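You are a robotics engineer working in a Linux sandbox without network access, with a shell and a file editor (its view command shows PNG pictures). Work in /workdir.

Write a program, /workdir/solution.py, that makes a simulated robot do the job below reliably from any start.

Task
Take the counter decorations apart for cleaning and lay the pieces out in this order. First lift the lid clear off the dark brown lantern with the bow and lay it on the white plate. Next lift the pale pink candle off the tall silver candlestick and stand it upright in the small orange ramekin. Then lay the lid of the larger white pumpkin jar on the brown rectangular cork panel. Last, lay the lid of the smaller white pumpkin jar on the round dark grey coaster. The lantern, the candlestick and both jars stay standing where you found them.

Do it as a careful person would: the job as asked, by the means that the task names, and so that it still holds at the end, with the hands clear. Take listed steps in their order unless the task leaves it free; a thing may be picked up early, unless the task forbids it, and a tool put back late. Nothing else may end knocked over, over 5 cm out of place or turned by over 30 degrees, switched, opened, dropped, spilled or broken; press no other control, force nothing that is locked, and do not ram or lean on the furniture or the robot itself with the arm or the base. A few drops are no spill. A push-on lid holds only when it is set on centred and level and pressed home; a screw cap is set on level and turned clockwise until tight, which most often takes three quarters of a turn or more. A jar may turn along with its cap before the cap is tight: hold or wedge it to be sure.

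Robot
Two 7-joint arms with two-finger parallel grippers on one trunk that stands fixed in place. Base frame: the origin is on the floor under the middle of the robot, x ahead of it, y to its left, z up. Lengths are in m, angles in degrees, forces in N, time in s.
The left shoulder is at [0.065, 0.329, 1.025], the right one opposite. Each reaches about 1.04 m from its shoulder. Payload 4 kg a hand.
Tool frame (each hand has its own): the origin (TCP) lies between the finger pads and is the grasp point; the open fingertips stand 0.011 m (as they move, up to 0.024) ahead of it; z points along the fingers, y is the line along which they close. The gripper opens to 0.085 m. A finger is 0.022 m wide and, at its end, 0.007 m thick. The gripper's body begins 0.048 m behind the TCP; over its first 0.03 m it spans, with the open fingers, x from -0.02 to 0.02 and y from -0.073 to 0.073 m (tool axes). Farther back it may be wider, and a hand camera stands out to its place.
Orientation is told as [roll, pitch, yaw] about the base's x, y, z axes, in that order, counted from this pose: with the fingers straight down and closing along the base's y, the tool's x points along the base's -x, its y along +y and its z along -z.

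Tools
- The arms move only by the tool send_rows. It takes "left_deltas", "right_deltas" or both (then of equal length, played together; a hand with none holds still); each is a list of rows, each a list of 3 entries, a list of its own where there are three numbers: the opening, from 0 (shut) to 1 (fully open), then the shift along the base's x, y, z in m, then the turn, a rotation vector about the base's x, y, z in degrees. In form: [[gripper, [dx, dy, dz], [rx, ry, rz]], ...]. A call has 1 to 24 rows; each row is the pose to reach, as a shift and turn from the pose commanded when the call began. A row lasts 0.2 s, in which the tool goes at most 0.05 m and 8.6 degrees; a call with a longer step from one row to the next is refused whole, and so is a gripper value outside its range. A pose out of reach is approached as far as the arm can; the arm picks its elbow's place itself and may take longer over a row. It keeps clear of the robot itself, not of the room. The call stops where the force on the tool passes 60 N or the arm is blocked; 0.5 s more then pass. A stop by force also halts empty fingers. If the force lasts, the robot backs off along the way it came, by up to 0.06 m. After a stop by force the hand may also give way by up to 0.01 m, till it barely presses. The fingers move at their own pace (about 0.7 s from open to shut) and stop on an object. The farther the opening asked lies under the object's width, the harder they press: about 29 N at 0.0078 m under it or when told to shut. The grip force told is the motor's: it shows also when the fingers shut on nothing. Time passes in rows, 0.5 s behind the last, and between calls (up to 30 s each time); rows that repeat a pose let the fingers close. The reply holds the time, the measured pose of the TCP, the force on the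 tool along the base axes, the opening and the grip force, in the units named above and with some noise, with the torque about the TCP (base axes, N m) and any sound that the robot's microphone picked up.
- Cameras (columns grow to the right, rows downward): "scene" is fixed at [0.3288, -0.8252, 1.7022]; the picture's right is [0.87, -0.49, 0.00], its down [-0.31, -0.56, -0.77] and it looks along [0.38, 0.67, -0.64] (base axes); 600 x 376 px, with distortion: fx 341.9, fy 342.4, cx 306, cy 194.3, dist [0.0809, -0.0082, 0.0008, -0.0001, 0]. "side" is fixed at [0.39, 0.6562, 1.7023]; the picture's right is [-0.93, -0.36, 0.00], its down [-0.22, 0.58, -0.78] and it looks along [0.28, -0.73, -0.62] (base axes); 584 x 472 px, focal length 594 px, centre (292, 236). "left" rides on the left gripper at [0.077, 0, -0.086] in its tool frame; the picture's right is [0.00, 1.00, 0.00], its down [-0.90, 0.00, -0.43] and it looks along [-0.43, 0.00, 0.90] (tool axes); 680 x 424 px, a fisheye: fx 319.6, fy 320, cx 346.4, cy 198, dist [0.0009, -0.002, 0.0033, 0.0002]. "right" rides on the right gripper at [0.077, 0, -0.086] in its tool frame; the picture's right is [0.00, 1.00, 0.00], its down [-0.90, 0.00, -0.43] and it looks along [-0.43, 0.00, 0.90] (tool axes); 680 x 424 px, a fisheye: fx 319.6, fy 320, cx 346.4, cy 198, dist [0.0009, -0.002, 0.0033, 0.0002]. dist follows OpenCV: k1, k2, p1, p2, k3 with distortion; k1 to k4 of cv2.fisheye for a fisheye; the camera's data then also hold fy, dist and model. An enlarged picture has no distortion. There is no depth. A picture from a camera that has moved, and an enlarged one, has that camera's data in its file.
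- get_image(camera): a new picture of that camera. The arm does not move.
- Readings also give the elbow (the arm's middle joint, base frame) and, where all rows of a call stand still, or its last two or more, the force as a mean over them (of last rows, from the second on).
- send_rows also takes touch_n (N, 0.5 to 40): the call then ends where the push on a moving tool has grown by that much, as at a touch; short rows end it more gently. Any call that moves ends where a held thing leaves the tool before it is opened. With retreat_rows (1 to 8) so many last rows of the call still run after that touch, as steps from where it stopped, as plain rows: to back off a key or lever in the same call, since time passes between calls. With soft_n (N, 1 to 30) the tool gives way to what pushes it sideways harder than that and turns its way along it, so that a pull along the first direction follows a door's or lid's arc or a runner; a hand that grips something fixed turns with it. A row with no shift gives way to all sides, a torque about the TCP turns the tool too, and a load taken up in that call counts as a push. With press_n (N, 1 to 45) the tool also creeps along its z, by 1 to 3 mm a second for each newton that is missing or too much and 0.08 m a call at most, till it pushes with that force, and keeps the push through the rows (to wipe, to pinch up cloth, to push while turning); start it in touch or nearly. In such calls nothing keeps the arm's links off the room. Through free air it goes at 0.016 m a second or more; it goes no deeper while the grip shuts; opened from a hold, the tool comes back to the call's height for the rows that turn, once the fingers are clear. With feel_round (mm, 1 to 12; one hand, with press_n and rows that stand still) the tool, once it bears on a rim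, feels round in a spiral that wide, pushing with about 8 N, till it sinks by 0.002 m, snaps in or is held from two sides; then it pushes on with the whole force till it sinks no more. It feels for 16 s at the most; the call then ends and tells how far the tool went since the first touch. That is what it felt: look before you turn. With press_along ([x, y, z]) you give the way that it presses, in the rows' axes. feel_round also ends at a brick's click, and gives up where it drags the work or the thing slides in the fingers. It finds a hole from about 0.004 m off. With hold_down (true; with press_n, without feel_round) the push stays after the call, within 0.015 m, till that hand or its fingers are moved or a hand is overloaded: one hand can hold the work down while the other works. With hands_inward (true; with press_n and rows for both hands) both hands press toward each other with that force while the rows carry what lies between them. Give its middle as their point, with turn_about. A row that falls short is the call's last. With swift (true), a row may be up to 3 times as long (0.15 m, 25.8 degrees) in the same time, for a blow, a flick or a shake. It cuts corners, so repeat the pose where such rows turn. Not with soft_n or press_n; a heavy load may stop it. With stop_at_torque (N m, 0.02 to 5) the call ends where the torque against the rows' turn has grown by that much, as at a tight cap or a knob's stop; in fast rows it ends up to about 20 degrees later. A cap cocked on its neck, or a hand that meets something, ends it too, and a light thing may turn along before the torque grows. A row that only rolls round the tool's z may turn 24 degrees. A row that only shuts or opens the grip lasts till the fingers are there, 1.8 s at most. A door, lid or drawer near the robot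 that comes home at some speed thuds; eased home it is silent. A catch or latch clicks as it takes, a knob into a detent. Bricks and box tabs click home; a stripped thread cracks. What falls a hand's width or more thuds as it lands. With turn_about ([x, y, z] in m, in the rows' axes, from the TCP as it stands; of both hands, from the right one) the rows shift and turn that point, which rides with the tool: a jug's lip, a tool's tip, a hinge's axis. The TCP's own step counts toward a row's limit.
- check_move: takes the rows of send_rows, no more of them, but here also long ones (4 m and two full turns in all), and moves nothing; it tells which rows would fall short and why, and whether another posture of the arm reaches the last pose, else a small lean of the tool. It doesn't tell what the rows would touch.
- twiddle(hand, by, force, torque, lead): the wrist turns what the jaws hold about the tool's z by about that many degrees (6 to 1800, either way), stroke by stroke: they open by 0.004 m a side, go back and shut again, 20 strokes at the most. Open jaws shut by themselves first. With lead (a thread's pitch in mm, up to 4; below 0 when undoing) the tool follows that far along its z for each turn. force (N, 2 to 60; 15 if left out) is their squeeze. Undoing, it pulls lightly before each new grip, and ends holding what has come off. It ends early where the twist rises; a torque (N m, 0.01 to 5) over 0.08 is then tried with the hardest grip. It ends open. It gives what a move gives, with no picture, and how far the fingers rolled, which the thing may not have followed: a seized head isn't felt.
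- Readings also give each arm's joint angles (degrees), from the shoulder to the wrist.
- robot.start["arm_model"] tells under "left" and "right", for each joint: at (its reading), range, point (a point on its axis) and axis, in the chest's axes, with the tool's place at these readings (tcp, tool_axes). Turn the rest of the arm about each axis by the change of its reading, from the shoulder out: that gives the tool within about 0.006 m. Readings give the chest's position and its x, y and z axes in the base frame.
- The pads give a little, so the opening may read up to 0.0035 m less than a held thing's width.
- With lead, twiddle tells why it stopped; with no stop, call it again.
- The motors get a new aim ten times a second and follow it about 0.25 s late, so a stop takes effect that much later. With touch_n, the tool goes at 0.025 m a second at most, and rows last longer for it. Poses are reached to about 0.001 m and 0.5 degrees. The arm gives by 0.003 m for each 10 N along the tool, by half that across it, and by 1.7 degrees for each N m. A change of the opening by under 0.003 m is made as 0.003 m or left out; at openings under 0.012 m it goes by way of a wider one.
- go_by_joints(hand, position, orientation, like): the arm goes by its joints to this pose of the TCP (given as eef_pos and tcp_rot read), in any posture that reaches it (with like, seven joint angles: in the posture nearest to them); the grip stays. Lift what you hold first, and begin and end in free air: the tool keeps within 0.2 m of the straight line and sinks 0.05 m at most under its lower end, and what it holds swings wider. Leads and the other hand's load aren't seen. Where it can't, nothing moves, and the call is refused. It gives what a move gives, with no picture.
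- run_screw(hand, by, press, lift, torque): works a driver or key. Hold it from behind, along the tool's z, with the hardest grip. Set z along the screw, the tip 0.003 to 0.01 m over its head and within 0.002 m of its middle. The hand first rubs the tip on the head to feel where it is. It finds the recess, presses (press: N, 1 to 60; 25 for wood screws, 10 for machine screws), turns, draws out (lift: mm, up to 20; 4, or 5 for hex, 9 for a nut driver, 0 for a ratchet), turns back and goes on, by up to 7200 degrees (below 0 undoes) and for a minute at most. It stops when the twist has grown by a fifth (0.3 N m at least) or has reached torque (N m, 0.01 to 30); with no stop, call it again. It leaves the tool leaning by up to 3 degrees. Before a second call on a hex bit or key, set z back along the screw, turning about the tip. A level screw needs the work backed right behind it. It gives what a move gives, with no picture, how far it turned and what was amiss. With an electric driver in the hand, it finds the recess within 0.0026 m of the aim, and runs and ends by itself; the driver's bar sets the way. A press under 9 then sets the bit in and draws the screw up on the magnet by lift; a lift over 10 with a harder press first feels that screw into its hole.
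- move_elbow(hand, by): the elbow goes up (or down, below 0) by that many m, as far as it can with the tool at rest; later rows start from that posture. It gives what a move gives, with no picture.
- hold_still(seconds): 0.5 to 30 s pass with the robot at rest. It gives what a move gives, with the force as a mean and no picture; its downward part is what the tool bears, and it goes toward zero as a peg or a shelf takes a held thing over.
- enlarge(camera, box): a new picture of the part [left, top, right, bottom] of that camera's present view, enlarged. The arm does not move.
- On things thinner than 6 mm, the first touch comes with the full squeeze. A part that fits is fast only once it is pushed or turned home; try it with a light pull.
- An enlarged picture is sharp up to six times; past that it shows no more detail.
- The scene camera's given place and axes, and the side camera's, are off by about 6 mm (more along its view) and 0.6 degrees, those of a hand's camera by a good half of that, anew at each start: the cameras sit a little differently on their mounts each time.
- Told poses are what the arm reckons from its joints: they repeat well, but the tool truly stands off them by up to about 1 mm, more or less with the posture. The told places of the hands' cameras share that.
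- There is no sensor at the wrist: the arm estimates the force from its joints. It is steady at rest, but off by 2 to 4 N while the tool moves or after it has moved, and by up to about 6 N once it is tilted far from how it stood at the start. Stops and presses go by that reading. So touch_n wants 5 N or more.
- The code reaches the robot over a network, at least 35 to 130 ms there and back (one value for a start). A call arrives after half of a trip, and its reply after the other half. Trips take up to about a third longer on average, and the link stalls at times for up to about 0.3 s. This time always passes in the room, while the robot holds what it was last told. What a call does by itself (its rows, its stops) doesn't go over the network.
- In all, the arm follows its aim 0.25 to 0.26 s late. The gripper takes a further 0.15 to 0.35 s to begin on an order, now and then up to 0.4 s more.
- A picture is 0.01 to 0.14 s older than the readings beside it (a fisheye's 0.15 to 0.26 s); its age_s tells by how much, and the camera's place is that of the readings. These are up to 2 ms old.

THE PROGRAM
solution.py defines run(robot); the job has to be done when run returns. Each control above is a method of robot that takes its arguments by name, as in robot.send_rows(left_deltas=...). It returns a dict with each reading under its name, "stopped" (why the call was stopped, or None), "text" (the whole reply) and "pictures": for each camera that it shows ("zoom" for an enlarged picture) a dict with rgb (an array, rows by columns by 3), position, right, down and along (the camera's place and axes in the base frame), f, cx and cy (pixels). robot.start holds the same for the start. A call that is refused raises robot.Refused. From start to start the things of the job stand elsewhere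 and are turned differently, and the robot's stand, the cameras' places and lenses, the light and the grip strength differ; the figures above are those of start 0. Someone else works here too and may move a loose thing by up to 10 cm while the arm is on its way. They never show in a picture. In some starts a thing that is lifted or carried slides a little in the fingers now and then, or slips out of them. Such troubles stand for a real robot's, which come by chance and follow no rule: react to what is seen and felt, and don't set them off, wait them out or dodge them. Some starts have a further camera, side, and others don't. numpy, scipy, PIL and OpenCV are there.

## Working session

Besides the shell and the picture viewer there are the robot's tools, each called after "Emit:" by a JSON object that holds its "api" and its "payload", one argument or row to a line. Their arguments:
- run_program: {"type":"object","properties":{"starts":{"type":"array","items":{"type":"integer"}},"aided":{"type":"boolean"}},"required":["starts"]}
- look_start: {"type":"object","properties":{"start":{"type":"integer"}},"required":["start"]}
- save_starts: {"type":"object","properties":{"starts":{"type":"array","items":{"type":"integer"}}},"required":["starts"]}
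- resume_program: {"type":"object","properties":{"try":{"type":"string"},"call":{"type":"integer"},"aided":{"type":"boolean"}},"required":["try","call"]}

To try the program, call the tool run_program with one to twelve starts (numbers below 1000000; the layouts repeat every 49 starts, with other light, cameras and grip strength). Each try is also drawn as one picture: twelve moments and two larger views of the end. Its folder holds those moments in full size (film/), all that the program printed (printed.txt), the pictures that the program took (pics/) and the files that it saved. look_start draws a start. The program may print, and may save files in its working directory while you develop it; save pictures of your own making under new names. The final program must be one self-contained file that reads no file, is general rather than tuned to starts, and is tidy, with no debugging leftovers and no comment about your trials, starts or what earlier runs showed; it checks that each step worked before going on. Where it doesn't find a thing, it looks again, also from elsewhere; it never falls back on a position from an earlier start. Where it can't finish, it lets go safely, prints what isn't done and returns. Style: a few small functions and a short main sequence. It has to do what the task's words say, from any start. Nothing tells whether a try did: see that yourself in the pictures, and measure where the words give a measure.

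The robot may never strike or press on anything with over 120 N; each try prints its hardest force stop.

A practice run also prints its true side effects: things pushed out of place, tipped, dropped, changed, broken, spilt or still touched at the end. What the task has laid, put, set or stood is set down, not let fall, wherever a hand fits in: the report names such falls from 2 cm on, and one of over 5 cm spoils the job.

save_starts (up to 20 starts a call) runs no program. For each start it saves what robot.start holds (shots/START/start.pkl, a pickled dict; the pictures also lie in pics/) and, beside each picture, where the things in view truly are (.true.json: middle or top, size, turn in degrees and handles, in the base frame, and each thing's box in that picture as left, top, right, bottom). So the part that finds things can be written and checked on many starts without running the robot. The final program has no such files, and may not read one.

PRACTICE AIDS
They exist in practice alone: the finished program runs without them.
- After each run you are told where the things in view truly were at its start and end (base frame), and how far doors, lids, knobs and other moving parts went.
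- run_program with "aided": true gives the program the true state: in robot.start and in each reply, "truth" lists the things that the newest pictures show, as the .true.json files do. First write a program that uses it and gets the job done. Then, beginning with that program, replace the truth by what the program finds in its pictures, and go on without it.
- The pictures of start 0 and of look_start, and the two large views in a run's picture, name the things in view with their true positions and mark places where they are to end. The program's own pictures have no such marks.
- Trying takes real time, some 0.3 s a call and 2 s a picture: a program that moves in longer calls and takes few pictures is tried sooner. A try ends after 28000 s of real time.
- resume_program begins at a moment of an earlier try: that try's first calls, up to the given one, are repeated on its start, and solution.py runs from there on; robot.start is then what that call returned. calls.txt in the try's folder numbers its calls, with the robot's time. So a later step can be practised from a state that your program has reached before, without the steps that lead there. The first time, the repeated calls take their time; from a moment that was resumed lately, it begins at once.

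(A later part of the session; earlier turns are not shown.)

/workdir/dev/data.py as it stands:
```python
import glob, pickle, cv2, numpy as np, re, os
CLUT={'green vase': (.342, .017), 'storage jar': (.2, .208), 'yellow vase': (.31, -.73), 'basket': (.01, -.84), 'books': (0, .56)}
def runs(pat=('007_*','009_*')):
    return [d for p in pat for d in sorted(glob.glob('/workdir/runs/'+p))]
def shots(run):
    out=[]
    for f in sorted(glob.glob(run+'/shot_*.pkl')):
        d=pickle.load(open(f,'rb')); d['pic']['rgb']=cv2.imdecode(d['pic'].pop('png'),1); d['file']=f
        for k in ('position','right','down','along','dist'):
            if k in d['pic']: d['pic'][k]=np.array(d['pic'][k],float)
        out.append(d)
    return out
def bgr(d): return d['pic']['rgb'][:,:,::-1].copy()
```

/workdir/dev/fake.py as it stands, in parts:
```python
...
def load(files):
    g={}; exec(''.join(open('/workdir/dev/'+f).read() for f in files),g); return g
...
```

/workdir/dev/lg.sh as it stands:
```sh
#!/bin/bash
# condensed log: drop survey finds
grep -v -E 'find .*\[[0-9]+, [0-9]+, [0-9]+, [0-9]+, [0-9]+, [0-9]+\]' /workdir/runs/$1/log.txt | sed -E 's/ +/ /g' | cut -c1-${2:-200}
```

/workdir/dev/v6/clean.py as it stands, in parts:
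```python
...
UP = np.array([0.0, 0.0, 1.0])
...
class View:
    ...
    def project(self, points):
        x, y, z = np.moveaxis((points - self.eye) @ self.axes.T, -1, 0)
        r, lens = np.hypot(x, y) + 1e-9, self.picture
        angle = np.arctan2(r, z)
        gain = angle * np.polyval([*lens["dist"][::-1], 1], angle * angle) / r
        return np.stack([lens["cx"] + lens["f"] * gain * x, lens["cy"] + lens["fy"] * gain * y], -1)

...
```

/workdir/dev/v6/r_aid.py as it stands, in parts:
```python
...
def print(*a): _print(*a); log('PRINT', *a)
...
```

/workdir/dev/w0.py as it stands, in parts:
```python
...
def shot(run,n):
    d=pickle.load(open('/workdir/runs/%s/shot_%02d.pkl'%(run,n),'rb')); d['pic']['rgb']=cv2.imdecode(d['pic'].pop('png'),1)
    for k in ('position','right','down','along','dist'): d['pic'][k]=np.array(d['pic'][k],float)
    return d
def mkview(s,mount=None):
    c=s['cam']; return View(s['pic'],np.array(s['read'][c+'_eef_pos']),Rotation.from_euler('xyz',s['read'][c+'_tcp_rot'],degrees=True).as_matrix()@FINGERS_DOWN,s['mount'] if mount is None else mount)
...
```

Emit:
{"api": "run_program", "payload": {
  "starts": [73,74,75,76,77,79,80,81,82,83,84,49],
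  "aided": true
}}

```text
start 73: the program ran to its end; ended at 349 s after 137 calls; force stops 0; side effects: none; picture: runs/050_start73/film.png
truly, at the start (base frame, m): lantern lid middle [0.62, 0.2, 1.154], turned -90.0 degrees; side plate middle [0.6, -0.02, 0.925], turned -90.0 degrees; mauve cone candle middle [0.62, 0.37, 1.265], turned -90.0 degrees; orange ramekin middle [0.792, 0.061, 0.938], turned 108.0 degrees; large pumpkin jar lid middle [0.88, -0.13, 1.131], turned -90.0 degrees; blistered cork panel middle [0.567, -0.212, 0.922], turned -176.0 degrees; small pumpkin jar lid middle [0.85, -0.345, 1.111], turned -90.0 degrees; slate coaster middle [0.547, -0.417, 0.918], turned 30.0 degrees; silver candlestick middle [0.62, 0.37, 1.065], turned -90.0 degrees; brown candle lantern middle [0.612, 0.2, 1.057], turned -90.0 degrees; sewing basket lid middle [0.629, -0.64, 1.094], turned to -0.0 degrees (shut 0.0, open 100.0); home catalogue middle [0.618, 0.643, 0.991], turned -96.0 degrees; home catalogue middle [0.619, 0.624, 0.952], turned -86.0 degrees; home catalogue middle [0.63, 0.633, 0.979], turned -90.0 degrees; home catalogue middle [0.632, 0.626, 0.967], turned -89.0 degrees; wicker sewing basket middle [0.63, -0.64, 0.997], turned -90.0 degrees
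truly, at the end (base frame, m): lantern lid middle [0.6, -0.02, 0.952], turned -89.0 degrees; side plate middle [0.6, -0.02, 0.925], turned -90.0 degrees; mauve cone candle middle [0.792, 0.063, 0.969], turned -124.0 degrees; orange ramekin middle [0.792, 0.061, 0.938], turned 108.0 degrees; large pumpkin jar lid middle [0.568, -0.211, 0.961], turned -117.0 degrees; blistered cork panel middle [0.567, -0.212, 0.922], turned -176.0 degrees; small pumpkin jar lid middle [0.544, -0.411, 0.953], turned -57.0 degrees; slate coaster middle [0.547, -0.417, 0.918], turned 29.0 degrees; silver candlestick middle [0.62, 0.37, 1.065], turned -90.0 degrees
truly, parts that move: sewing basket lid turns from 0 (shut) to 100 (open) degrees: -0 at the start, -0 to -0 on the way, -0 at the end; baking cabinet top drawer slides from 0 (shut) to 420 (open) mm: 0 at the start, 0 to 0 on the way, 0 at the end; china cupboard right door turns from 0 (shut) to 100 (open) degrees: 0 at the start, 0 to 0 on the way, 0 at the end

start 74: the program ran to its end; ended at 366 s after 138 calls; force stops 0; side effects: none; picture: runs/050_start74/film.png
truly, at the start (base frame, m): lantern lid middle [0.62, 0.2, 1.154], turned -90.0 degrees; side plate middle [0.552, -0.02, 0.925], turned -176.0 degrees; mauve cone candle middle [0.62, 0.37, 1.265], turned -90.0 degrees; orange ramekin middle [0.826, 0.069, 0.938], turned 119.0 degrees; large pumpkin jar lid middle [0.88, -0.13, 1.131], turned -90.0 degrees; blistered cork panel middle [0.62, -0.21, 0.922], turned 0.0 degrees; small pumpkin jar lid middle [0.85, -0.345, 1.111], turned -90.0 degrees; slate coaster middle [0.549, -0.378, 0.918], turned -177.0 degrees; silver candlestick middle [0.62, 0.37, 1.065], turned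 -90.0 degrees; brown candle lantern middle [0.612, 0.2, 1.057], turned -90.0 degrees; sewing basket lid middle [0.629, -0.64, 1.094], turned to -0.0 degrees (shut 0.0, open 100.0); home catalogue middle [0.618, 0.643, 0.991], turned -96.0 degrees; home catalogue middle [0.619, 0.624, 0.952], turned -86.0 degrees; home catalogue middle [0.63, 0.633, 0.979], turned -90.0 degrees; home catalogue middle [0.632, 0.626, 0.967], turned -89.0 degrees; wicker sewing basket middle [0.63, -0.64, 0.997], turned -90.0 degrees
truly, at the end (base frame, m): lantern lid middle [0.551, -0.021, 0.952], turned -89.0 degrees; side plate middle [0.552, -0.02, 0.925], turned -176.0 degrees; mauve cone candle middle [0.827, 0.075, 0.969], turned -121.0 degrees; orange ramekin middle [0.826, 0.069, 0.938], turned 118.0 degrees; large pumpkin jar lid middle [0.625, -0.205, 0.961], turned -110.0 degrees; blistered cork panel middle [0.62, -0.21, 0.922], turned 0.0 degrees; small pumpkin jar lid middle [0.546, -0.37, 0.953], turned -47.0 degrees; slate coaster middle [0.549, -0.378, 0.918], turned -177.0 degrees; silver candlestick middle [0.62, 0.37, 1.065], turned -90.0 degrees
truly, parts that move: sewing basket lid turns from 0 (shut) to 100 (open) degrees: -0 at the start, -0 to -0 on the way, -0 at the end; baking cabinet top drawer slides from 0 (shut) to 420 (open) mm: 0 at the start, 0 to 0 on the way, 0 at the end; china cupboard right door turns from 0 (shut) to 100 (open) degrees: 0 at the start, 0 to 0 on the way, 0 at the end

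start 75: the program ran to its end; ended at 364 s after 140 calls; force stops 0; side effects: none; picture: runs/050_start75/film.png
truly, at the start (base frame, m): lantern lid middle [0.62, 0.2, 1.154], turned -90.0 degrees; side plate middle [0.6, -0.02, 0.925], turned -90.0 degrees; mauve cone candle middle [0.62, 0.37, 1.265], turned -90.0 degrees; orange ramekin middle [0.816, 0.2, 0.938], turned -79.0 degrees; large pumpkin jar lid middle [0.88, -0.13, 1.131], turned -90.0 degrees; blistered cork panel middle [0.62, -0.21, 0.922], turned 0.0 degrees; small pumpkin jar lid middle [0.85, -0.345, 1.111], turned -90.0 degrees; slate coaster middle [0.621, -0.342, 0.918], turned 16.0 degrees; silver candlestick middle [0.62, 0.37, 1.065], turned -90.0 degrees; brown candle lantern middle [0.612, 0.2, 1.057], turned -90.0 degrees; sewing basket lid middle [0.629, -0.64, 1.094], turned to -0.0 degrees (shut 0.0, open 100.0); home catalogue middle [0.618, 0.643, 0.991], turned -96.0 degrees; home catalogue middle [0.619, 0.624, 0.952], turned -86.0 degrees; home catalogue middle [0.63, 0.633, 0.979], turned -90.0 degrees; home catalogue middle [0.632, 0.626, 0.967], turned -89.0 degrees; wicker sewing basket middle [0.63, -0.64, 0.997], turned -90.0 degrees
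truly, at the end (base frame, m): lantern lid middle [0.601, -0.019, 0.952], turned -89.0 degrees; side plate middle [0.6, -0.02, 0.925], turned -90.0 degrees; mauve cone candle middle [0.817, 0.2, 0.969], turned -70.0 degrees; orange ramekin middle [0.816, 0.2, 0.938], turned -79.0 degrees; large pumpkin jar lid middle [0.622, -0.208, 0.961], turned -113.0 degrees; blistered cork panel middle [0.62, -0.21, 0.922], turned 0.0 degrees; small pumpkin jar lid middle [0.617, -0.337, 0.953], turned -54.0 degrees; slate coaster middle [0.621, -0.342, 0.918], turned 16.0 degrees; silver candlestick middle [0.62, 0.37, 1.065], turned -90.0 degrees
truly, parts that move: sewing basket lid turns from 0 (shut) to 100 (open) degrees: -0 at the start, -0 to -0 on the way, -0 at the end; baking cabinet top drawer slides from 0 (shut) to 420 (open) mm: 0 at the start, 0 to 0 on the way, 0 at the end; china cupboard right door turns from 0 (shut) to 100 (open) degrees: 0 at the start, 0 to 0 on the way, 0 at the end

start 76: the program ran to its end; ended at 356 s after 136 calls; force stops 0; side effects: none; picture: runs/050_start76/film.png
truly, at the start (base frame, m): lantern lid middle [0.62, 0.2, 1.154], turned -90.0 degrees; side plate middle [0.593, -0.013, 0.925], turned 13.0 degrees; mauve cone candle middle [0.62, 0.37, 1.265], turned -90.0 degrees; orange ramekin middle [0.814, 0.076, 0.938], turned -124.0 degrees; large pumpkin jar lid middle [0.88, -0.13, 1.131], turned -90.0 degrees; blistered cork panel middle [0.62, -0.21, 0.922], turned 0.0 degrees; small pumpkin jar lid middle [0.85, -0.345, 1.111], turned -90.0 degrees; slate coaster middle [0.622, -0.415, 0.918], turned 131.0 degrees; silver candlestick middle [0.62, 0.37, 1.065], turned -90.0 degrees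; brown candle lantern middle [0.612, 0.2, 1.057], turned -90.0 degrees; sewing basket lid middle [0.629, -0.64, 1.094], turned to -0.0 degrees (shut 0.0, open 100.0); home catalogue middle [0.618, 0.643, 0.991], turned -96.0 degrees; home catalogue middle [0.619, 0.624, 0.952], turned -86.0 degrees; home catalogue middle [0.63, 0.633, 0.979], turned -90.0 degrees; home catalogue middle [0.632, 0.626, 0.967], turned -89.0 degrees; wicker sewing basket middle [0.63, -0.64, 0.997], turned -90.0 degrees
truly, at the end (base frame, m): lantern lid middle [0.594, -0.015, 0.952], turned -90.0 degrees; side plate middle [0.593, -0.013, 0.925], turned 13.0 degrees; mauve cone candle middle [0.815, 0.077, 0.969], turned -119.0 degrees; orange ramekin middle [0.814, 0.076, 0.938], turned -124.0 degrees; large pumpkin jar lid middle [0.622, -0.21, 0.961], turned -108.0 degrees; blistered cork panel middle [0.62, -0.21, 0.922], turned 0.0 degrees; small pumpkin jar lid middle [0.624, -0.404, 0.953], turned -74.0 degrees; slate coaster middle [0.622, -0.415, 0.918], turned 131.0 degrees; silver candlestick middle [0.62, 0.37, 1.065], turned -90.0 degrees
truly, parts that move: sewing basket lid turns from 0 (shut) to 100 (open) degrees: -0 at the start, -0 to -0 on the way, -0 at the end; baking cabinet top drawer slides from 0 (shut) to 420 (open) mm: 0 at the start, 0 to 0 on the way, 0 at the end; china cupboard right door turns from 0 (shut) to 100 (open) degrees: 0 at the start, 0 to 0 on the way, 0 at the end

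start 77: the program ran to its end; ended at 861 s after 353 calls; force stops 0; side effects: lantern lid was dropped, not set down; pumpkin jar lid was dropped, not set down; picture: runs/050_start77/film.png
truly, at the start (base frame, m): lantern lid middle [0.62, 0.2, 1.154], turned -90.0 degrees; side plate middle [0.624, 0.003, 0.925], turned 174.0 degrees; mauve cone candle middle [0.62, 0.37, 1.265], turned -90.0 degrees; orange ramekin middle [0.845, 0.135, 0.938], turned -6.0 degrees; large pumpkin jar lid middle [0.88, -0.13, 1.131], turned -90.0 degrees; blistered cork panel middle [0.602, -0.225, 0.922], turned -18.0 degrees; small pumpkin jar lid middle [0.85, -0.345, 1.111], turned -90.0 degrees; slate coaster middle [0.584, -0.418, 0.918], turned 129.0 degrees; silver candlestick middle [0.62, 0.37, 1.065], turned -90.0 degrees; brown candle lantern middle [0.612, 0.2, 1.057], turned -90.0 degrees; sewing basket lid middle [0.629, -0.64, 1.094], turned to -0.0 degrees (shut 0.0, open 100.0); home catalogue middle [0.618, 0.643, 0.991], turned -96.0 degrees; home catalogue middle [0.619, 0.624, 0.952], turned -86.0 degrees; home catalogue middle [0.63, 0.633, 0.979], turned -90.0 degrees; home catalogue middle [0.632, 0.626, 0.967], turned -89.0 degrees; wicker sewing basket middle [0.63, -0.64, 0.997], turned -90.0 degrees
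truly, at the end (base frame, m): lantern lid middle [0.626, 0.003, 0.952], turned -143.0 degrees; side plate middle [0.623, 0.003, 0.925], turned 173.0 degrees; mauve cone candle middle [0.844, 0.137, 0.969], turned -102.0 degrees; orange ramekin middle [0.845, 0.135, 0.938], turned -6.0 degrees; large pumpkin jar lid middle [0.607, -0.219, 0.961], turned -106.0 degrees; blistered cork panel middle [0.602, -0.225, 0.922], turned -18.0 degrees; small pumpkin jar lid middle [0.585, -0.413, 0.953], turned -51.0 degrees; slate coaster middle [0.584, -0.419, 0.918], turned 129.0 degrees; silver candlestick middle [0.62, 0.37, 1.065], turned -90.0 degrees
truly, parts that move: sewing basket lid turns from 0 (shut) to 100 (open) degrees: -0 at the start, -0 to -0 on the way, -0 at the end; baking cabinet top drawer slides from 0 (shut) to 420 (open) mm: 0 at the start, 0 to 0 on the way, 0 at the end; china cupboard right door turns from 0 (shut) to 100 (open) degrees: 0 at the start, 0 to 0 on the way, 0 at the end
Trouble: the left arm fell short: stopped in row 7 (left hand): the held thing left the tool; the commanded pose is now the measured one.
Trouble: the right arm fell short: stopped in row 8 (right hand): the held thing left the tool; the commanded pose is now the measured one.
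Trouble: the right arm fell short: stopped in row 6 (right hand): the held thing left the tool; the commanded pose is now the measured one.
Trouble: the right arm fell short: stopped in row 9 (right hand): the held thing left the tool; the commanded pose is now the measured one.

start 79: the program ran to its end; ended at 362 s after 139 calls; force stops 0; side effects: none; picture: runs/050_start79/film.png
truly, at the start (base frame, m): lantern lid middle [0.62, 0.2, 1.154], turned -90.0 degrees; side plate middle [0.6, -0.02, 0.925], turned -90.0 degrees; mauve cone candle middle [0.62, 0.37, 1.265], turned -90.0 degrees; orange ramekin middle [0.812, 0.266, 0.938], turned -1.0 degrees; large pumpkin jar lid middle [0.88, -0.13, 1.131], turned -90.0 degrees; blistered cork panel middle [0.62, -0.21, 0.922], turned 0.0 degrees; small pumpkin jar lid middle [0.85, -0.345, 1.111], turned -90.0 degrees; slate coaster middle [0.673, -0.42, 0.918], turned -25.0 degrees; silver candlestick middle [0.62, 0.37, 1.065], turned -90.0 degrees; brown candle lantern middle [0.612, 0.2, 1.057], turned -90.0 degrees; sewing basket lid middle [0.629, -0.64, 1.094], turned to -0.0 degrees (shut 0.0, open 100.0); home catalogue middle [0.618, 0.643, 0.991], turned -96.0 degrees; home catalogue middle [0.619, 0.624, 0.952], turned -86.0 degrees; home catalogue middle [0.63, 0.633, 0.979], turned -90.0 degrees; home catalogue middle [0.632, 0.626, 0.967], turned -89.0 degrees; wicker sewing basket middle [0.63, -0.64, 0.997], turned -90.0 degrees
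truly, at the end (base frame, m): lantern lid middle [0.6, -0.021, 0.952], turned -90.0 degrees; side plate middle [0.6, -0.02, 0.925], turned -90.0 degrees; mauve cone candle middle [0.812, 0.268, 0.969], turned -64.0 degrees; orange ramekin middle [0.812, 0.266, 0.938], turned -1.0 degrees; large pumpkin jar lid middle [0.625, -0.206, 0.961], turned -112.0 degrees; blistered cork panel middle [0.62, -0.21, 0.922], turned 0.0 degrees; small pumpkin jar lid middle [0.678, -0.415, 0.953], turned -118.0 degrees; slate coaster middle [0.673, -0.42, 0.918], turned -25.0 degrees; silver candlestick middle [0.62, 0.37, 1.065], turned -90.0 degrees; brown candle lantern middle [0.612, 0.2, 1.057], turned -90.0 degrees
truly, parts that move: sewing basket lid turns from 0 (shut) to 100 (open) degrees: -0 at the start, -0 to -0 on the way, -0 at the end; baking cabinet top drawer slides from 0 (shut) to 420 (open) mm: 0 at the start, 0 to 0 on the way, 0 at the end; china cupboard right door turns from 0 (shut) to 100 (open) degrees: 0 at the start, 0 to 0 on the way, 0 at the end

start 80: the program ran to its end; ended at 385 s after 140 calls; force stops 0; side effects: none; picture: runs/050_start80/film.png
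truly, at the start (base frame, m): lantern lid middle [0.67, 0.2, 1.154], turned -90.0 degrees; side plate middle [0.603, -0.03, 0.925], turned -94.0 degrees; mauve cone candle middle [0.67, 0.37, 1.265], turned -90.0 degrees; orange ramekin middle [0.864, 0.248, 0.938], turned 170.0 degrees; large pumpkin jar lid middle [0.93, -0.13, 1.131], turned -90.0 degrees; blistered cork panel middle [0.67, -0.21, 0.922], turned 0.0 degrees; small pumpkin jar lid middle [0.9, -0.345, 1.111], turned -90.0 degrees; slate coaster middle [0.612, -0.346, 0.918], turned 90.0 degrees; silver candlestick middle [0.67, 0.37, 1.065], turned -90.0 degrees; brown candle lantern middle [0.662, 0.2, 1.057], turned -90.0 degrees; sewing basket lid middle [0.679, -0.64, 1.094], turned to -0.0 degrees (shut 0.0, open 100.0); home catalogue middle [0.668, 0.643, 0.991], turned -96.0 degrees; home catalogue middle [0.669, 0.624, 0.952], turned -86.0 degrees
truly, at the end (base frame, m): lantern lid middle [0.602, -0.03, 0.952], turned -90.0 degrees; side plate middle [0.603, -0.03, 0.925], turned -94.0 degrees; mauve cone candle middle [0.867, 0.245, 0.969], turned -66.0 degrees; orange ramekin middle [0.864, 0.248, 0.938], turned 170.0 degrees; large pumpkin jar lid middle [0.675, -0.211, 0.961], turned -102.0 degrees; blistered cork panel middle [0.67, -0.21, 0.922], turned 0.0 degrees; small pumpkin jar lid middle [0.609, -0.34, 0.953], turned -52.0 degrees; slate coaster middle [0.612, -0.346, 0.918], turned 90.0 degrees
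truly, parts that move: sewing basket lid turns from 0 (shut) to 100 (open) degrees: -0 at the start, -0 to -0 on the way, -0 at the end; baking cabinet top drawer slides from 0 (shut) to 420 (open) mm: 0 at the start, 0 to 0 on the way, 0 at the end; china cupboard right door turns from 0 (shut) to 100 (open) degrees: 0 at the start, 0 to 0 on the way, 0 at the end

start 81: the program ran to its end; ended at 365 s after 141 calls; force stops 0; side effects: none; picture: runs/050_start81/film.png
truly, at the start (base frame, m): lantern lid middle [0.62, 0.2, 1.154], turned -90.0 degrees; side plate middle [0.6, -0.02, 0.925], turned -90.0 degrees; mauve cone candle middle [0.62, 0.37, 1.265], turned -90.0 degrees; orange ramekin middle [0.784, 0.216, 0.938], turned 35.0 degrees; large pumpkin jar lid middle [0.88, -0.13, 1.131], turned -90.0 degrees; blistered cork panel middle [0.62, -0.21, 0.922], turned 0.0 degrees; small pumpkin jar lid middle [0.85, -0.345, 1.111], turned -90.0 degrees; slate coaster middle [0.544, -0.383, 0.918], turned -173.0 degrees; silver candlestick middle [0.62, 0.37, 1.065], turned -90.0 degrees; brown candle lantern middle [0.612, 0.2, 1.057], turned -90.0 degrees; sewing basket lid middle [0.629, -0.64, 1.094], turned to -0.0 degrees (shut 0.0, open 100.0); home catalogue middle [0.618, 0.643, 0.991], turned -96.0 degrees; home catalogue middle [0.619, 0.624, 0.952], turned -86.0 degrees; home catalogue middle [0.63, 0.633, 0.979], turned -90.0 degrees; home catalogue middle [0.632, 0.626, 0.967], turned -89.0 degrees; wicker sewing basket middle [0.63, -0.64, 0.997], turned -90.0 degrees
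truly, at the end (base frame, m): lantern lid middle [0.599, -0.021, 0.952], turned -89.0 degrees; side plate middle [0.6, -0.02, 0.925], turned -90.0 degrees; mauve cone candle middle [0.785, 0.213, 0.969], turned -58.0 degrees; orange ramekin middle [0.784, 0.216, 0.938], turned 35.0 degrees; large pumpkin jar lid middle [0.623, -0.21, 0.961], turned -114.0 degrees; blistered cork panel middle [0.62, -0.21, 0.922], turned 0.0 degrees; small pumpkin jar lid middle [0.541, -0.377, 0.953], turned -52.0 degrees; slate coaster middle [0.544, -0.382, 0.918], turned -173.0 degrees; silver candlestick middle [0.62, 0.37, 1.065], turned -90.0 degrees
truly, parts that move: sewing basket lid turns from 0 (shut) to 100 (open) degrees: -0 at the start, -0 to -0 on the way, -0 at the end; baking cabinet top drawer slides from 0 (shut) to 420 (open) mm: 0 at the start, 0 to 0 on the way, 0 at the end; china cupboard right door turns from 0 (shut) to 100 (open) degrees: 0 at the start, 0 to 0 on the way, 0 at the end

start 82: the program ran to its end; ended at 830 s after 386 calls; force stops 0; side effects: stick candle tipped; stick candle was dropped, not set down; picture: runs/050_start82/film.png
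truly, at the start (base frame, m): lantern lid middle [0.62, 0.2, 1.154], turned -90.0 degrees; side plate middle [0.6, -0.02, 0.925], turned -90.0 degrees; mauve cone candle middle [0.62, 0.37, 1.265], turned -90.0 degrees; orange ramekin middle [0.88, 0.075, 0.938], turned 168.0 degrees; large pumpkin jar lid middle [0.88, -0.13, 1.131], turned -90.0 degrees; blistered cork panel middle [0.62, -0.21, 0.922], turned 0.0 degrees; small pumpkin jar lid middle [0.85, -0.345, 1.111], turned -90.0 degrees; slate coaster middle [0.526, -0.338, 0.918], turned -175.0 degrees; silver candlestick middle [0.62, 0.37, 1.065], turned -90.0 degrees; brown candle lantern middle [0.612, 0.2, 1.057], turned -90.0 degrees; sewing basket lid middle [0.629, -0.64, 1.094], turned to -0.0 degrees (shut 0.0, open 100.0); home catalogue middle [0.618, 0.643, 0.991], turned -96.0 degrees; home catalogue middle [0.619, 0.624, 0.952], turned -86.0 degrees; home catalogue middle [0.63, 0.633, 0.979], turned -90.0 degrees; home catalogue middle [0.632, 0.626, 0.967], turned -89.0 degrees; wicker sewing basket middle [0.63, -0.64, 0.997], turned -90.0 degrees
truly, at the end (base frame, m): lantern lid middle [0.604, -0.02, 0.952], turned -90.0 degrees; side plate middle [0.6, -0.02, 0.925], turned -90.0 degrees; mauve cone candle middle [0.716, 0.468, 0.928], turned -40.0 degrees; orange ramekin middle [0.88, 0.075, 0.938], turned 168.0 degrees; large pumpkin jar lid middle [0.88, -0.13, 1.131], turned -90.0 degrees; blistered cork panel middle [0.62, -0.21, 0.922], turned 0.0 degrees; small pumpkin jar lid middle [0.85, -0.345, 1.111], turned -90.0 degrees; slate coaster middle [0.526, -0.338, 0.918], turned -175.0 degrees; silver candlestick middle [0.62, 0.37, 1.065], turned -90.0 degrees
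truly, parts that move: sewing basket lid turns from 0 (shut) to 100 (open) degrees: -0 at the start, -0 to -0 on the way, -0 at the end; baking cabinet top drawer slides from 0 (shut) to 420 (open) mm: 0 at the start, 0 to 0 on the way, 0 at the end; china cupboard right door turns from 0 (shut) to 100 (open) degrees: 0 at the start, 0 to 0 on the way, 0 at the end; candle cupboard door turns from 0 (shut) to 100 (open) degrees: 0 at the start, 0 to 0 on the way, 0 at the end
Trouble: the candle does not sit well in the fingers.
Trouble: the right arm fell short: stopped in row 8 (right hand): the held thing left the tool; the commanded pose is now the measured one.
Trouble: the candle is not to be seen.
Trouble: there is no room for the left hand.
Trouble: there is no room for the left hand.
Trouble: there is no room for the left hand.
Trouble: there is no room for the left hand.
Trouble: there is no room for the left hand.
Trouble: there is no room for the left hand.
Trouble: there is no room for the left hand.
Not done: the candle has not been laid out on the ramekin.
Not done: the large lid has not been laid out on the cork panel.
Not done: the small lid has not been laid out on the coaster.

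start 83: the program ran to its end; ended at 365 s after 140 calls; force stops 0; side effects: none; picture: runs/050_start83/film.png
truly, at the start (base frame, m): lantern lid middle [0.62, 0.2, 1.154], turned -90.0 degrees; side plate middle [0.6, -0.02, 0.925], turned -90.0 degrees; mauve cone candle middle [0.62, 0.37, 1.265], turned -90.0 degrees; orange ramekin middle [0.832, 0.269, 0.938], turned -127.0 degrees; large pumpkin jar lid middle [0.88, -0.13, 1.131], turned -90.0 degrees; blistered cork panel middle [0.62, -0.21, 0.922], turned 0.0 degrees; small pumpkin jar lid middle [0.85, -0.345, 1.111], turned -90.0 degrees; slate coaster middle [0.517, -0.378, 0.918], turned 85.0 degrees; silver candlestick middle [0.62, 0.37, 1.065], turned -90.0 degrees; brown candle lantern middle [0.612, 0.2, 1.057], turned -90.0 degrees; sewing basket lid middle [0.629, -0.64, 1.094], turned to -0.0 degrees (shut 0.0, open 100.0); home catalogue middle [0.618, 0.643, 0.991], turned -96.0 degrees; home catalogue middle [0.619, 0.624, 0.952], turned -86.0 degrees; home catalogue middle [0.63, 0.633, 0.979], turned -90.0 degrees; home catalogue middle [0.632, 0.626, 0.967], turned -89.0 degrees; wicker sewing basket middle [0.63, -0.64, 0.997], turned -90.0 degrees
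truly, at the end (base frame, m): lantern lid middle [0.601, -0.019, 0.952], turned -89.0 degrees; side plate middle [0.6, -0.02, 0.925], turned -90.0 degrees; mauve cone candle middle [0.834, 0.268, 0.969], turned -70.0 degrees; orange ramekin middle [0.832, 0.269, 0.938], turned -128.0 degrees; large pumpkin jar lid middle [0.621, -0.211, 0.961], turned -113.0 degrees; blistered cork panel middle [0.62, -0.21, 0.922], turned 0.0 degrees; small pumpkin jar lid middle [0.518, -0.378, 0.953], turned -145.0 degrees; slate coaster middle [0.517, -0.378, 0.918], turned 85.0 degrees; silver candlestick middle [0.62, 0.37, 1.065], turned -90.0 degrees
truly, parts that move: sewing basket lid turns from 0 (shut) to 100 (open) degrees: -0 at the start, -0 to -0 on the way, -0 at the end; baking cabinet top drawer slides from 0 (shut) to 420 (open) mm: 0 at the start, 0 to 0 on the way, 0 at the end; china cupboard right door turns from 0 (shut) to 100 (open) degrees: 0 at the start, 0 to 0 on the way, 0 at the end

start 84: the program ran to its end; ended at 443 s after 179 calls; force stops 0; side effects: none; picture: runs/050_start84/film.png
truly, at the start (base frame, m): lantern lid middle [0.62, 0.2, 1.154], turned -90.0 degrees; side plate middle [0.559, -0.007, 0.925], turned 89.0 degrees; mauve cone candle middle [0.62, 0.37, 1.265], turned -90.0 degrees; orange ramekin middle [0.758, 0.177, 0.938], turned -154.0 degrees; large pumpkin jar lid middle [0.88, -0.13, 1.131], turned -90.0 degrees; blistered cork panel middle [0.6, -0.229, 0.922], turned 174.0 degrees; small pumpkin jar lid middle [0.85, -0.345, 1.111], turned -90.0 degrees; slate coaster middle [0.543, -0.423, 0.918], turned 158.0 degrees; silver candlestick middle [0.62, 0.37, 1.065], turned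 -90.0 degrees; brown candle lantern middle [0.612, 0.2, 1.057], turned -90.0 degrees; sewing basket lid middle [0.629, -0.64, 1.094], turned to -0.0 degrees (shut 0.0, open 100.0); home catalogue middle [0.618, 0.643, 0.991], turned -96.0 degrees; home catalogue middle [0.619, 0.624, 0.952], turned -86.0 degrees; home catalogue middle [0.63, 0.633, 0.979], turned -90.0 degrees; home catalogue middle [0.632, 0.626, 0.967], turned -89.0 degrees; wicker sewing basket middle [0.63, -0.64, 0.997], turned -90.0 degrees
truly, at the end (base frame, m): lantern lid middle [0.562, -0.007, 0.952], turned -90.0 degrees; side plate middle [0.559, -0.007, 0.925], turned 89.0 degrees; mauve cone candle middle [0.76, 0.175, 0.969], turned -58.0 degrees; orange ramekin middle [0.758, 0.177, 0.938], turned -154.0 degrees; large pumpkin jar lid middle [0.605, -0.224, 0.961], turned -111.0 degrees; blistered cork panel middle [0.6, -0.229, 0.922], turned 174.0 degrees; small pumpkin jar lid middle [0.541, -0.417, 0.953], turned -51.0 degrees; slate coaster middle [0.543, -0.423, 0.918], turned 158.0 degrees; silver candlestick middle [0.62, 0.37, 1.065], turned -90.0 degrees
truly, parts that move: sewing basket lid turns from 0 (shut) to 100 (open) degrees: -0 at the start, -0 to -0 on the way, -0 at the end; baking cabinet top drawer slides from 0 (shut) to 420 (open) mm: 0 at the start, 0 to 0 on the way, 0 at the end; china cupboard right door turns from 0 (shut) to 100 (open) degrees: 0 at the start, 0 to 0 on the way, 0 at the end
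Trouble: the candle does not sit well in the fingers.

start 49: the program ran to its end; ended at 383 s after 141 calls; force stops 0; side effects: none; picture: runs/050_start49/film.png
truly, at the start (base frame, m): lantern lid middle [0.67, 0.15, 1.154], turned -90.0 degrees; side plate middle [0.65, -0.07, 0.925], turned -90.0 degrees; mauve cone candle middle [0.67, 0.32, 1.265], turned -90.0 degrees; orange ramekin middle [0.882, 0.187, 0.938], turned 70.0 degrees; large pumpkin jar lid middle [0.93, -0.18, 1.131], turned -90.0 degrees; blistered cork panel middle [0.66, -0.284, 0.922], turned -176.0 degrees; small pumpkin jar lid middle [0.9, -0.395, 1.111], turned -90.0 degrees; slate coaster middle [0.583, -0.482, 0.918], turned 87.0 degrees; silver candlestick middle [0.67, 0.32, 1.065], turned -90.0 degrees; brown candle lantern middle [0.662, 0.15, 1.057], turned -90.0 degrees; home catalogue middle [0.668, 0.593, 0.991], turned -96.0 degrees; home catalogue middle [0.669, 0.574, 0.952], turned -86.0 degrees; home catalogue middle [0.68, 0.583, 0.979], turned -90.0 degrees; home catalogue middle [0.682, 0.576, 0.967], turned -89.0 degrees; home catalogue middle [0.674, 0.581, 0.937], turned -86.0 degrees; home catalogue middle [0.67, 0.586, 0.923], turned -95.0 degrees
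truly, at the end (base frame, m): lantern lid middle [0.651, -0.071, 0.952], turned -89.0 degrees; side plate middle [0.65, -0.07, 0.925], turned -90.0 degrees; mauve cone candle middle [0.879, 0.187, 0.969], turned -61.0 degrees; orange ramekin middle [0.882, 0.187, 0.938], turned 70.0 degrees; large pumpkin jar lid middle [0.663, -0.282, 0.961], turned -112.0 degrees; blistered cork panel middle [0.66, -0.284, 0.922], turned -176.0 degrees; small pumpkin jar lid middle [0.581, -0.476, 0.953], turned -66.0 degrees; slate coaster middle [0.583, -0.482, 0.918], turned 87.0 degrees
truly, parts that move: baking cabinet top drawer slides from 0 (shut) to 420 (open) mm: 0 at the start, 0 to 0 on the way, 0 at the end; china cupboard right door turns from 0 (shut) to 100 (open) degrees: 0 at the start, 0 to 0 on the way, 0 at the end; sewing basket lid turns from 0 (shut) to 100 (open) degrees: -0 at the start, -0 to -0 on the way, -0 at the end
```

```bash
cd /workdir/dev; ./lg.sh 050_start77 175 | grep -v -E "travel|choose (left|right) \(\)|stopped stopped|SOUND|watch" | sed -E 's/Trouble: the (left|right) arm fell short: stopped in row/LOST row/; s/the held thing.*//; s/ L \[.*//'; cat ../runs/050_start77/printed.txt | tail -3; ls ../runs/050_start77 | grep -v shot
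```

```text
 25 41 choose left ['lantern lid'] [-0.255 24. ] gap 0.029
 28 41 confirm lantern lid 7 ok q 0.62 err [ 0.3 -0.1 0. ]
 31 41 HOLD lantern lid [-0.0152 -0.0004 0.0363] tilt 0.0 w 0.0424 0.0424 tcp [ 0.6401 0.1997 1.2383 -0.4813 24.0001 -0.1827]
 31 42 choose left ['plate'] [0. 0. 0. 0.] gap 0.020
 31 44 carry 20/26 15/26 12/26 9/25 6/23 4/20 3/17 1/12 0/5
 32 44 HOLD lantern lid [-0.0914 -0.0397 0.2132] tilt 0.0 w 0.0 0.0424 tcp [ 0.6549 0.0365 1.1905 -7.969 24.2026 -0.8209]
 32 44 PRINT LOST row 7 (left hand): 
 68 66 choose left ['lantern lid'] [42.078 34. ] gap 0.034
 71 68 confirm lantern lid 16 ok q 0.58 err [ 0.5 -1. -1.5]
 74 68 HOLD lantern lid [-0.0162 0.0001 0.0365] tilt 1.0 w 0.042 0.042 tcp [ 0.6809 0.0673 1.0393 42.1678 34.0004 0.2487]
 74 69 choose left ['plate'] [0. 0. 0. 0.] gap 0.017
 74 70 carry 9/6 5/7 3/8 3/9 3/9 3/8 2/7 0/5
 75 70 HOLD lantern lid [-0.0171 -0. 0.0416] tilt 3.0 w 0.0388 0.042 tcp [ 0.6161 0.0022 1.0301 -0.1665 33.7004 -0.2496]
 81 72 touch True dz 5.8 w 0.0384
 90 76 confirm lantern lid 18 ok q 0.45 err [-3.5 -1.1 4.8]
 95 77 choose right ['candle'] [40.075 76.803] gap 0.044
 98 78 confirm candle 19 ok q 0.45 err [ 0.6 -0.3 0. ]
101 78 HOLD candle [-0.0166 0.0002 0.0004] tilt 0.0 w 0.0248 0.0248 tcp [ 0.6225 0.3723 1.3313 39.8897 77.0003 0.09 ]
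101 78 choose right ['ramekin'] [29.756 -2.443 0.001 0.001] gap 0.011
101 80 carry 32/35 29/34 25/33 21/31 17/29 13/27 9/24 5/20 2/15 1/10
109 82 touch True dz 0.5 w 0.0248
119 88 confirm candle 21 ok q 0.56 err [-0.7 -0.2 0.5]
124 90 choose right ['large lid'] [-2.244 78. ] gap 0.019
127 91 confirm large lid 22 ok q 0.31 err [-2.2 -1.6 0. ]
130 91 HOLD large lid [-0.0543 0.0014 0.0241] tilt 0.0 w 0.0 0.022 tcp [ 0.8693 -0.1333 1.1892 -2.4125 77.5252 -0.8003]
130 91 PRINT LOST row 8 (right hand): 
158 108 choose right ['large lid'] [-0.314 78. ] gap 0.019
161 109 confirm large lid 29 ok q 0.32 err [-1.5 -0.8 0. ]
163 109 MOVED send_rows large lid [ 0.881 -0.136 1.1 -85. 0. 1.131] -> [ 0.883 -0.136 1.094 -82. 8. 1.135]
164 109 HOLD large lid [-0.0184 -0.0003 0.0169] tilt 8.0 w 0.0216 0.0216 tcp [ 0.8703 -0.1371 1.1965 -0.3556 77.9072 -0.4192]
164 109 choose right ['cork panel'] [-28.861 -0.792 0. -0. ] gap 0.022
164 110 carry 29/23 23/23 18/23 14/22 11/21 9/19 7/16 6/13 4/10 1/7
171 113 touch True dz 3.5 w 0.0212
180 116 confirm large lid 31 ok q 0.47 err [-3.3 -1.9 3.4]
185 117 choose right ['small lid'] [ 0.139 78. ] gap 0.029
188 120 confirm small lid 32 ok q 0.34 err [-2. -0.6 0. ]
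190 120 MOVED send_rows small lid [ 0.85 -0.345 1.08 -90. 0. 1.111] -> [ 0.851 -0.341 1.079 -89. 6. 1.116]
191 120 choose right ['coaster'] [-47.576 -0.829 0. -0. ] gap 0.013
191 122 carry 27/21 23/21 20/22 17/22 15/21 12/19 10/17 7/13 4/9 0/4
192 122 HOLD small lid [-0.235 0.0371 0.0163] tilt 130.0 w 0.0 0.022 tcp [ 0.7004 -0.3296 1.1768 -30.8604 77.6053 -0.365 ]
192 122 PRINT LOST row 6 (right hand): 
193 122 HOLD small lid [-0.2338 0.0093 0.0254] tilt 131.0 w 0.0 0.022 tcp [ 0.7004 -0.3296 1.1767 -31.0534 77.6073 -0.4294]
231 184 lie [ 0.6906 -0.3372 0.9708 -17.1789 128.5365 156.0349]
231 184 find small lid [41, 42] reach 0.02 ok q 0.55 err [ 17.6 -11.2 107.8]
234 186 choose right ['small lid', 'coaster'] [ 0.797 0.025 36.423 0.441 -0.048] gap 0.046
238 186 HOLD small lid [-0.0186 -0.0967 0.0479] tilt 133.0 w 0.0 0.0152 tcp [ 0.6398 -0.3544 1.0426 65.6674 36.8874 -38.0694]
238 186 PRINT LOST row 9 (right hand): 
239 186 HOLD small lid [-0.0124 -0.1047 0.0477] tilt 132.0 w 0.0 0.0152 tcp [ 0.6398 -0.3544 1.0425 65.6674 36.8874 -38.0694]
277 233 lie [ 0.5743 -0.321 0.9643 -8.8696 133.2205 11.6585]
277 233 find small lid [51, 52] reach 0.02 ok q 0.58 err [-23.7 -6. 92.3]
280 234 choose right ['small lid', 'coaster'] [ 0.835 0.337 13.625 27.234 5.69 ] gap 0.006
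283 236 MOVED send_rows large lid [ 0.604 -0.222 0.93 -106. 0. 0.961] -> [ 0.607 -0.219 0.93 -106. 0. 0.961]
283 236 MOVED send_rows small lid [ 0.598 -0.315 0.872 -71. 131. 0.942] -> [ 0.601 -0.313 0.873 -74. 133. 0.943]
284 236 HOLD small lid [-0.0038 -0.0052 0.067 ] tilt 128.0 w 0.0196 0.0204 tcp [ 0.614 -0.2976 1.0389 -72.6878 13.5315 -15.9683]
284 237 choose right ['coaster'] [32.239 20. -0.01 0.022] gap 0.015
284 239 carry 8/7 4/10 4/13 5/15 5/15 5/16 5/15 5/14 5/13 5/11 4/9 2/8
286 239 touch True dz 30.5 w 0.0196
287 239 MOVED send_rows small lid [ 0.574 -0.39 0.917 -52. 43. 0.983] -> [ 0.57 -0.392 0.918 -51. 36. 0.98 ]
288 239 MOVED send_rows small lid [ 0.57 -0.392 0.918 -51. 36. 0.98 ] -> [ 0.547 -0.408 0.922 -51. 0. 0.953]
323 267 choose right ['small lid'] [ 0.235 30. ] gap 0.045
326 268 confirm small lid 61 ok q 0.58 err [-2.1 0.6 -1.2]
328 268 MOVED send_rows small lid [ 0.547 -0.408 0.922 -51. 0. 0.953] -> [ 0.549 -0.405 0.917 -45. 6. 0.954]
329 268 HOLD small lid [-0.0098 -0.0001 0.0319] tilt 6.0 w 0.0216 0.0216 tcp [ 0.5406 -0.4091 1.0365 0.2 29.9 0. ]
329 268 choose right ['coaster'] [-7.735 0.74 -0. 0. ] gap 0.015
329 269 carry 4/6 3/6 2/6 1/5
336 271 touch True dz 1.8 w 0.0216
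337 271 MOVED send_rows small lid [ 0.585 -0.414 0.919 -50. 6. 0.957] -> [ 0.585 -0.413 0.922 -51. 0. 0.953]
345 274 confirm small lid 63 ok q 0.51 err [-3.7 1.7 1.8]
Trouble: the right arm fell short: stopped in row 8 (right hand): the held thing left the tool; the commanded pose is now the measured one.
Trouble: the right arm fell short: stopped in row 6 (right hand): the held thing left the tool; the commanded pose is now the measured one.
Trouble: the right arm fell short: stopped in row 9 (right hand): the held thing left the tool; the commanded pose is now the measured one.
calls.txt
film
film.png
log.txt
pics
printed.txt
solution.py
```

```bash
cd /workdir/dev; ./lg.sh 050_start82 175 | awk '/choose right \[.candle/{f=1} f' | grep -v -E "stopped stopped|SOUND" | head -34 | sed -E 's/ L \[.*//'; ./lg.sh 050_start84 175 | grep -E "candle|PRINT" | sed -E 's/ L \[.*//'
```

```text
 52 51 choose right ['candle'] [40.423 76.562] gap 0.045
 52 51 travel right [ 0.555 0.315 1.323 40.423 76.562 0. ] gap 0.056
 55 51 confirm candle 10 ok q 0.43 err [-2.1 -3.4 0. ]
 58 52 HOLD candle [-0.0417 -0.0006 0.0123] tilt 2.0 w 0.0198 0.025 tcp [ 0.6198 0.3689 1.3324 40.1696 76.5024 0.2568]
 58 52 PRINT Trouble: the candle does not sit well in the fingers.
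 58 52 travel left [ 0.3 0.33 1.3 0. 60. 0. ] gap 0.075
 62 52 touch True dz 26.9 w 0.0198
 64 52 travel right [ 0.3 -0.33 1.3 0. 60. 0. ] gap 0.052
 89 68 choose right ['candle'] [40.118 77.239] gap 0.045
 89 69 travel right [ 0.557 0.315 1.322 40.118 77.239 0. ] gap 0.057
 92 69 confirm candle 17 ok q 0.45 err [-2.1 -3.6 0. ]
 95 69 HOLD candle [-0.3476 -0.0156 0.2209] tilt 95.0 w 0.0 0.0243 tcp [ 0.6207 0.3674 1.3161 40.1 77.1 0. ]
 95 69 PRINT Trouble: the right arm fell short: stopped in row 8 (right hand): the held thing left the tool; the commanded pose is now the measured one.
 95 69 travel left [ 0.3 0.33 1.3 0. 60. 0. ] gap 0.060
 98 72 travel right [ 0.3 -0.33 1.3 0. 60. 0. ] gap -0.011
123 86 choose left () [-18.482 49.401 0.3 ] gap 0.033
123 87 travel left [ 0.46 0.421 1.06 -18.482 54.599 0. ] gap 0.033
126 87 choose left () [15.911 51.339 0.28 ] gap 0.035
126 88 travel left [ 0.473 0.325 1.05 15.911 52.661 0. ] gap 0.033
129 89 find candle [24, 25] reach 0.22 NO q 0.15 err [ 71.1 -273.4 16. ]
129 90 travel left [ 0.3 0.33 1.3 0. 60. 0. ] gap 0.035
131 90 choose left () [-15. 55.129 0.28 ] gap 0.243
131 90 travel left [ 0.476 0.407 1.36 -15. 48.871 0. ] gap 0.173
134 91 choose left () [15.066 55.088 0.28 ] gap 0.214
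134 91 travel left [ 0.476 0.332 1.36 15.066 48.912 0. ] gap 0.215
137 91 find candle [26, 27] reach 0.22 NO q 0.36 err [-177.8 -259.5 16. ]
137 91 travel left [ 0.3 0.33 1.3 0. 60. 0. ] gap 0.169
139 92 choose right () [-15. 63.261 0.374] gap 0.030
139 92 travel right [ 0.756 -0.421 1.163 -15. 40.739 0. ] gap 0.030
142 92 choose right () [15. 52.544 0.438] gap 0.030
142 92 travel right [ 0.682 -0.529 1.179 15. 51.456 0. ] gap 0.030
145 93 find candle [28, 29] reach 0.22 NO q 0.31 err [ 216.8 -743.6 16. ]
145 93 travel right [ 0.3 -0.33 1.3 0. 60. 0. ] gap 0.025
147 93 choose right () [-15. 65.184 0.28 ] gap 0.030
 52 49 choose right ['candle'] [40.14 76.989] gap 0.043
 55 49 confirm candle 10 ok q 0.47 err [ 0.7 -0.3 0. ]
 58 49 HOLD candle [-0.0325 -0.0003 0.0062] tilt 0.0 w 0.0216 0.0248 tcp [ 0.6223 0.3715 1.3311 40.1769 77.0015 0.2024]
 58 49 PRINT Trouble: the candle does not sit well in the fingers.
 90 66 choose right ['candle'] [40.214 76.958] gap 0.044
 93 68 confirm candle 17 ok q 0.46 err [ 0.3 -0.5 0. ]
 96 68 HOLD candle [-0.0161 0. 0.0013] tilt 0.0 w 0.0248 0.0248 tcp [ 0.6228 0.3716 1.332 40.3106 76.8003 -0.0913]
106 71 MOVED send_rows candle [ 0.758 0.171 0.918 -59. 5. 0.97 ] -> [ 0.76 0.175 0.919 -58. 0. 0.969]
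115 75 confirm candle 19 ok q 0.38 err [-0.3 -1.4 1.6]
```

```bash
cd /workdir/dev; cat > w42.py <<'E'
from w0 import *
ims=[]
for run,n,name in (('050_start73',8,'lantern lid'),('050_start74',8,'lantern lid'),('050_start73',9,'lantern lid'),('050_start73',14,'large lid'),('050_start73',17,'small lid'),('050_start73',11,'candle')):
    s=shot(run,n); v=mkview(s); p=np.r_[s['true'][name][:4],0,0]
    c=v.project((p[:3]+.035*UP)[None,None])[0,0]; x,y=int(c[0]),int(c[1]); h=75
    im=cv2.copyMakeBorder(v.picture['rgb'][:,:,::-1],h,h,h,h,0)[y:y+2*h,x:x+2*h]; im=cv2.resize(im,None,fx=3,fy=3,interpolation=cv2.INTER_CUBIC)
    ims.append((255*(im/255.)**0.6).astype(np.uint8))
cv2.imwrite('o.png',np.vstack([np.hstack(ims[:3]),np.hstack(ims[3:])]))
E
python3 w42.py; python3 -c "
import json,glob
for t in json.load(open(glob.glob('/workdir/shots/0/pics/*scene*.true.json')[0])):
    if isinstance(t,dict) and any(k in t['name'] for k in('lantern','cone','jar lid')): print({k:v for k,v in t.items() if k!='box'})" 2>&1 | cut -c1-400
```

```text
(no output)
```

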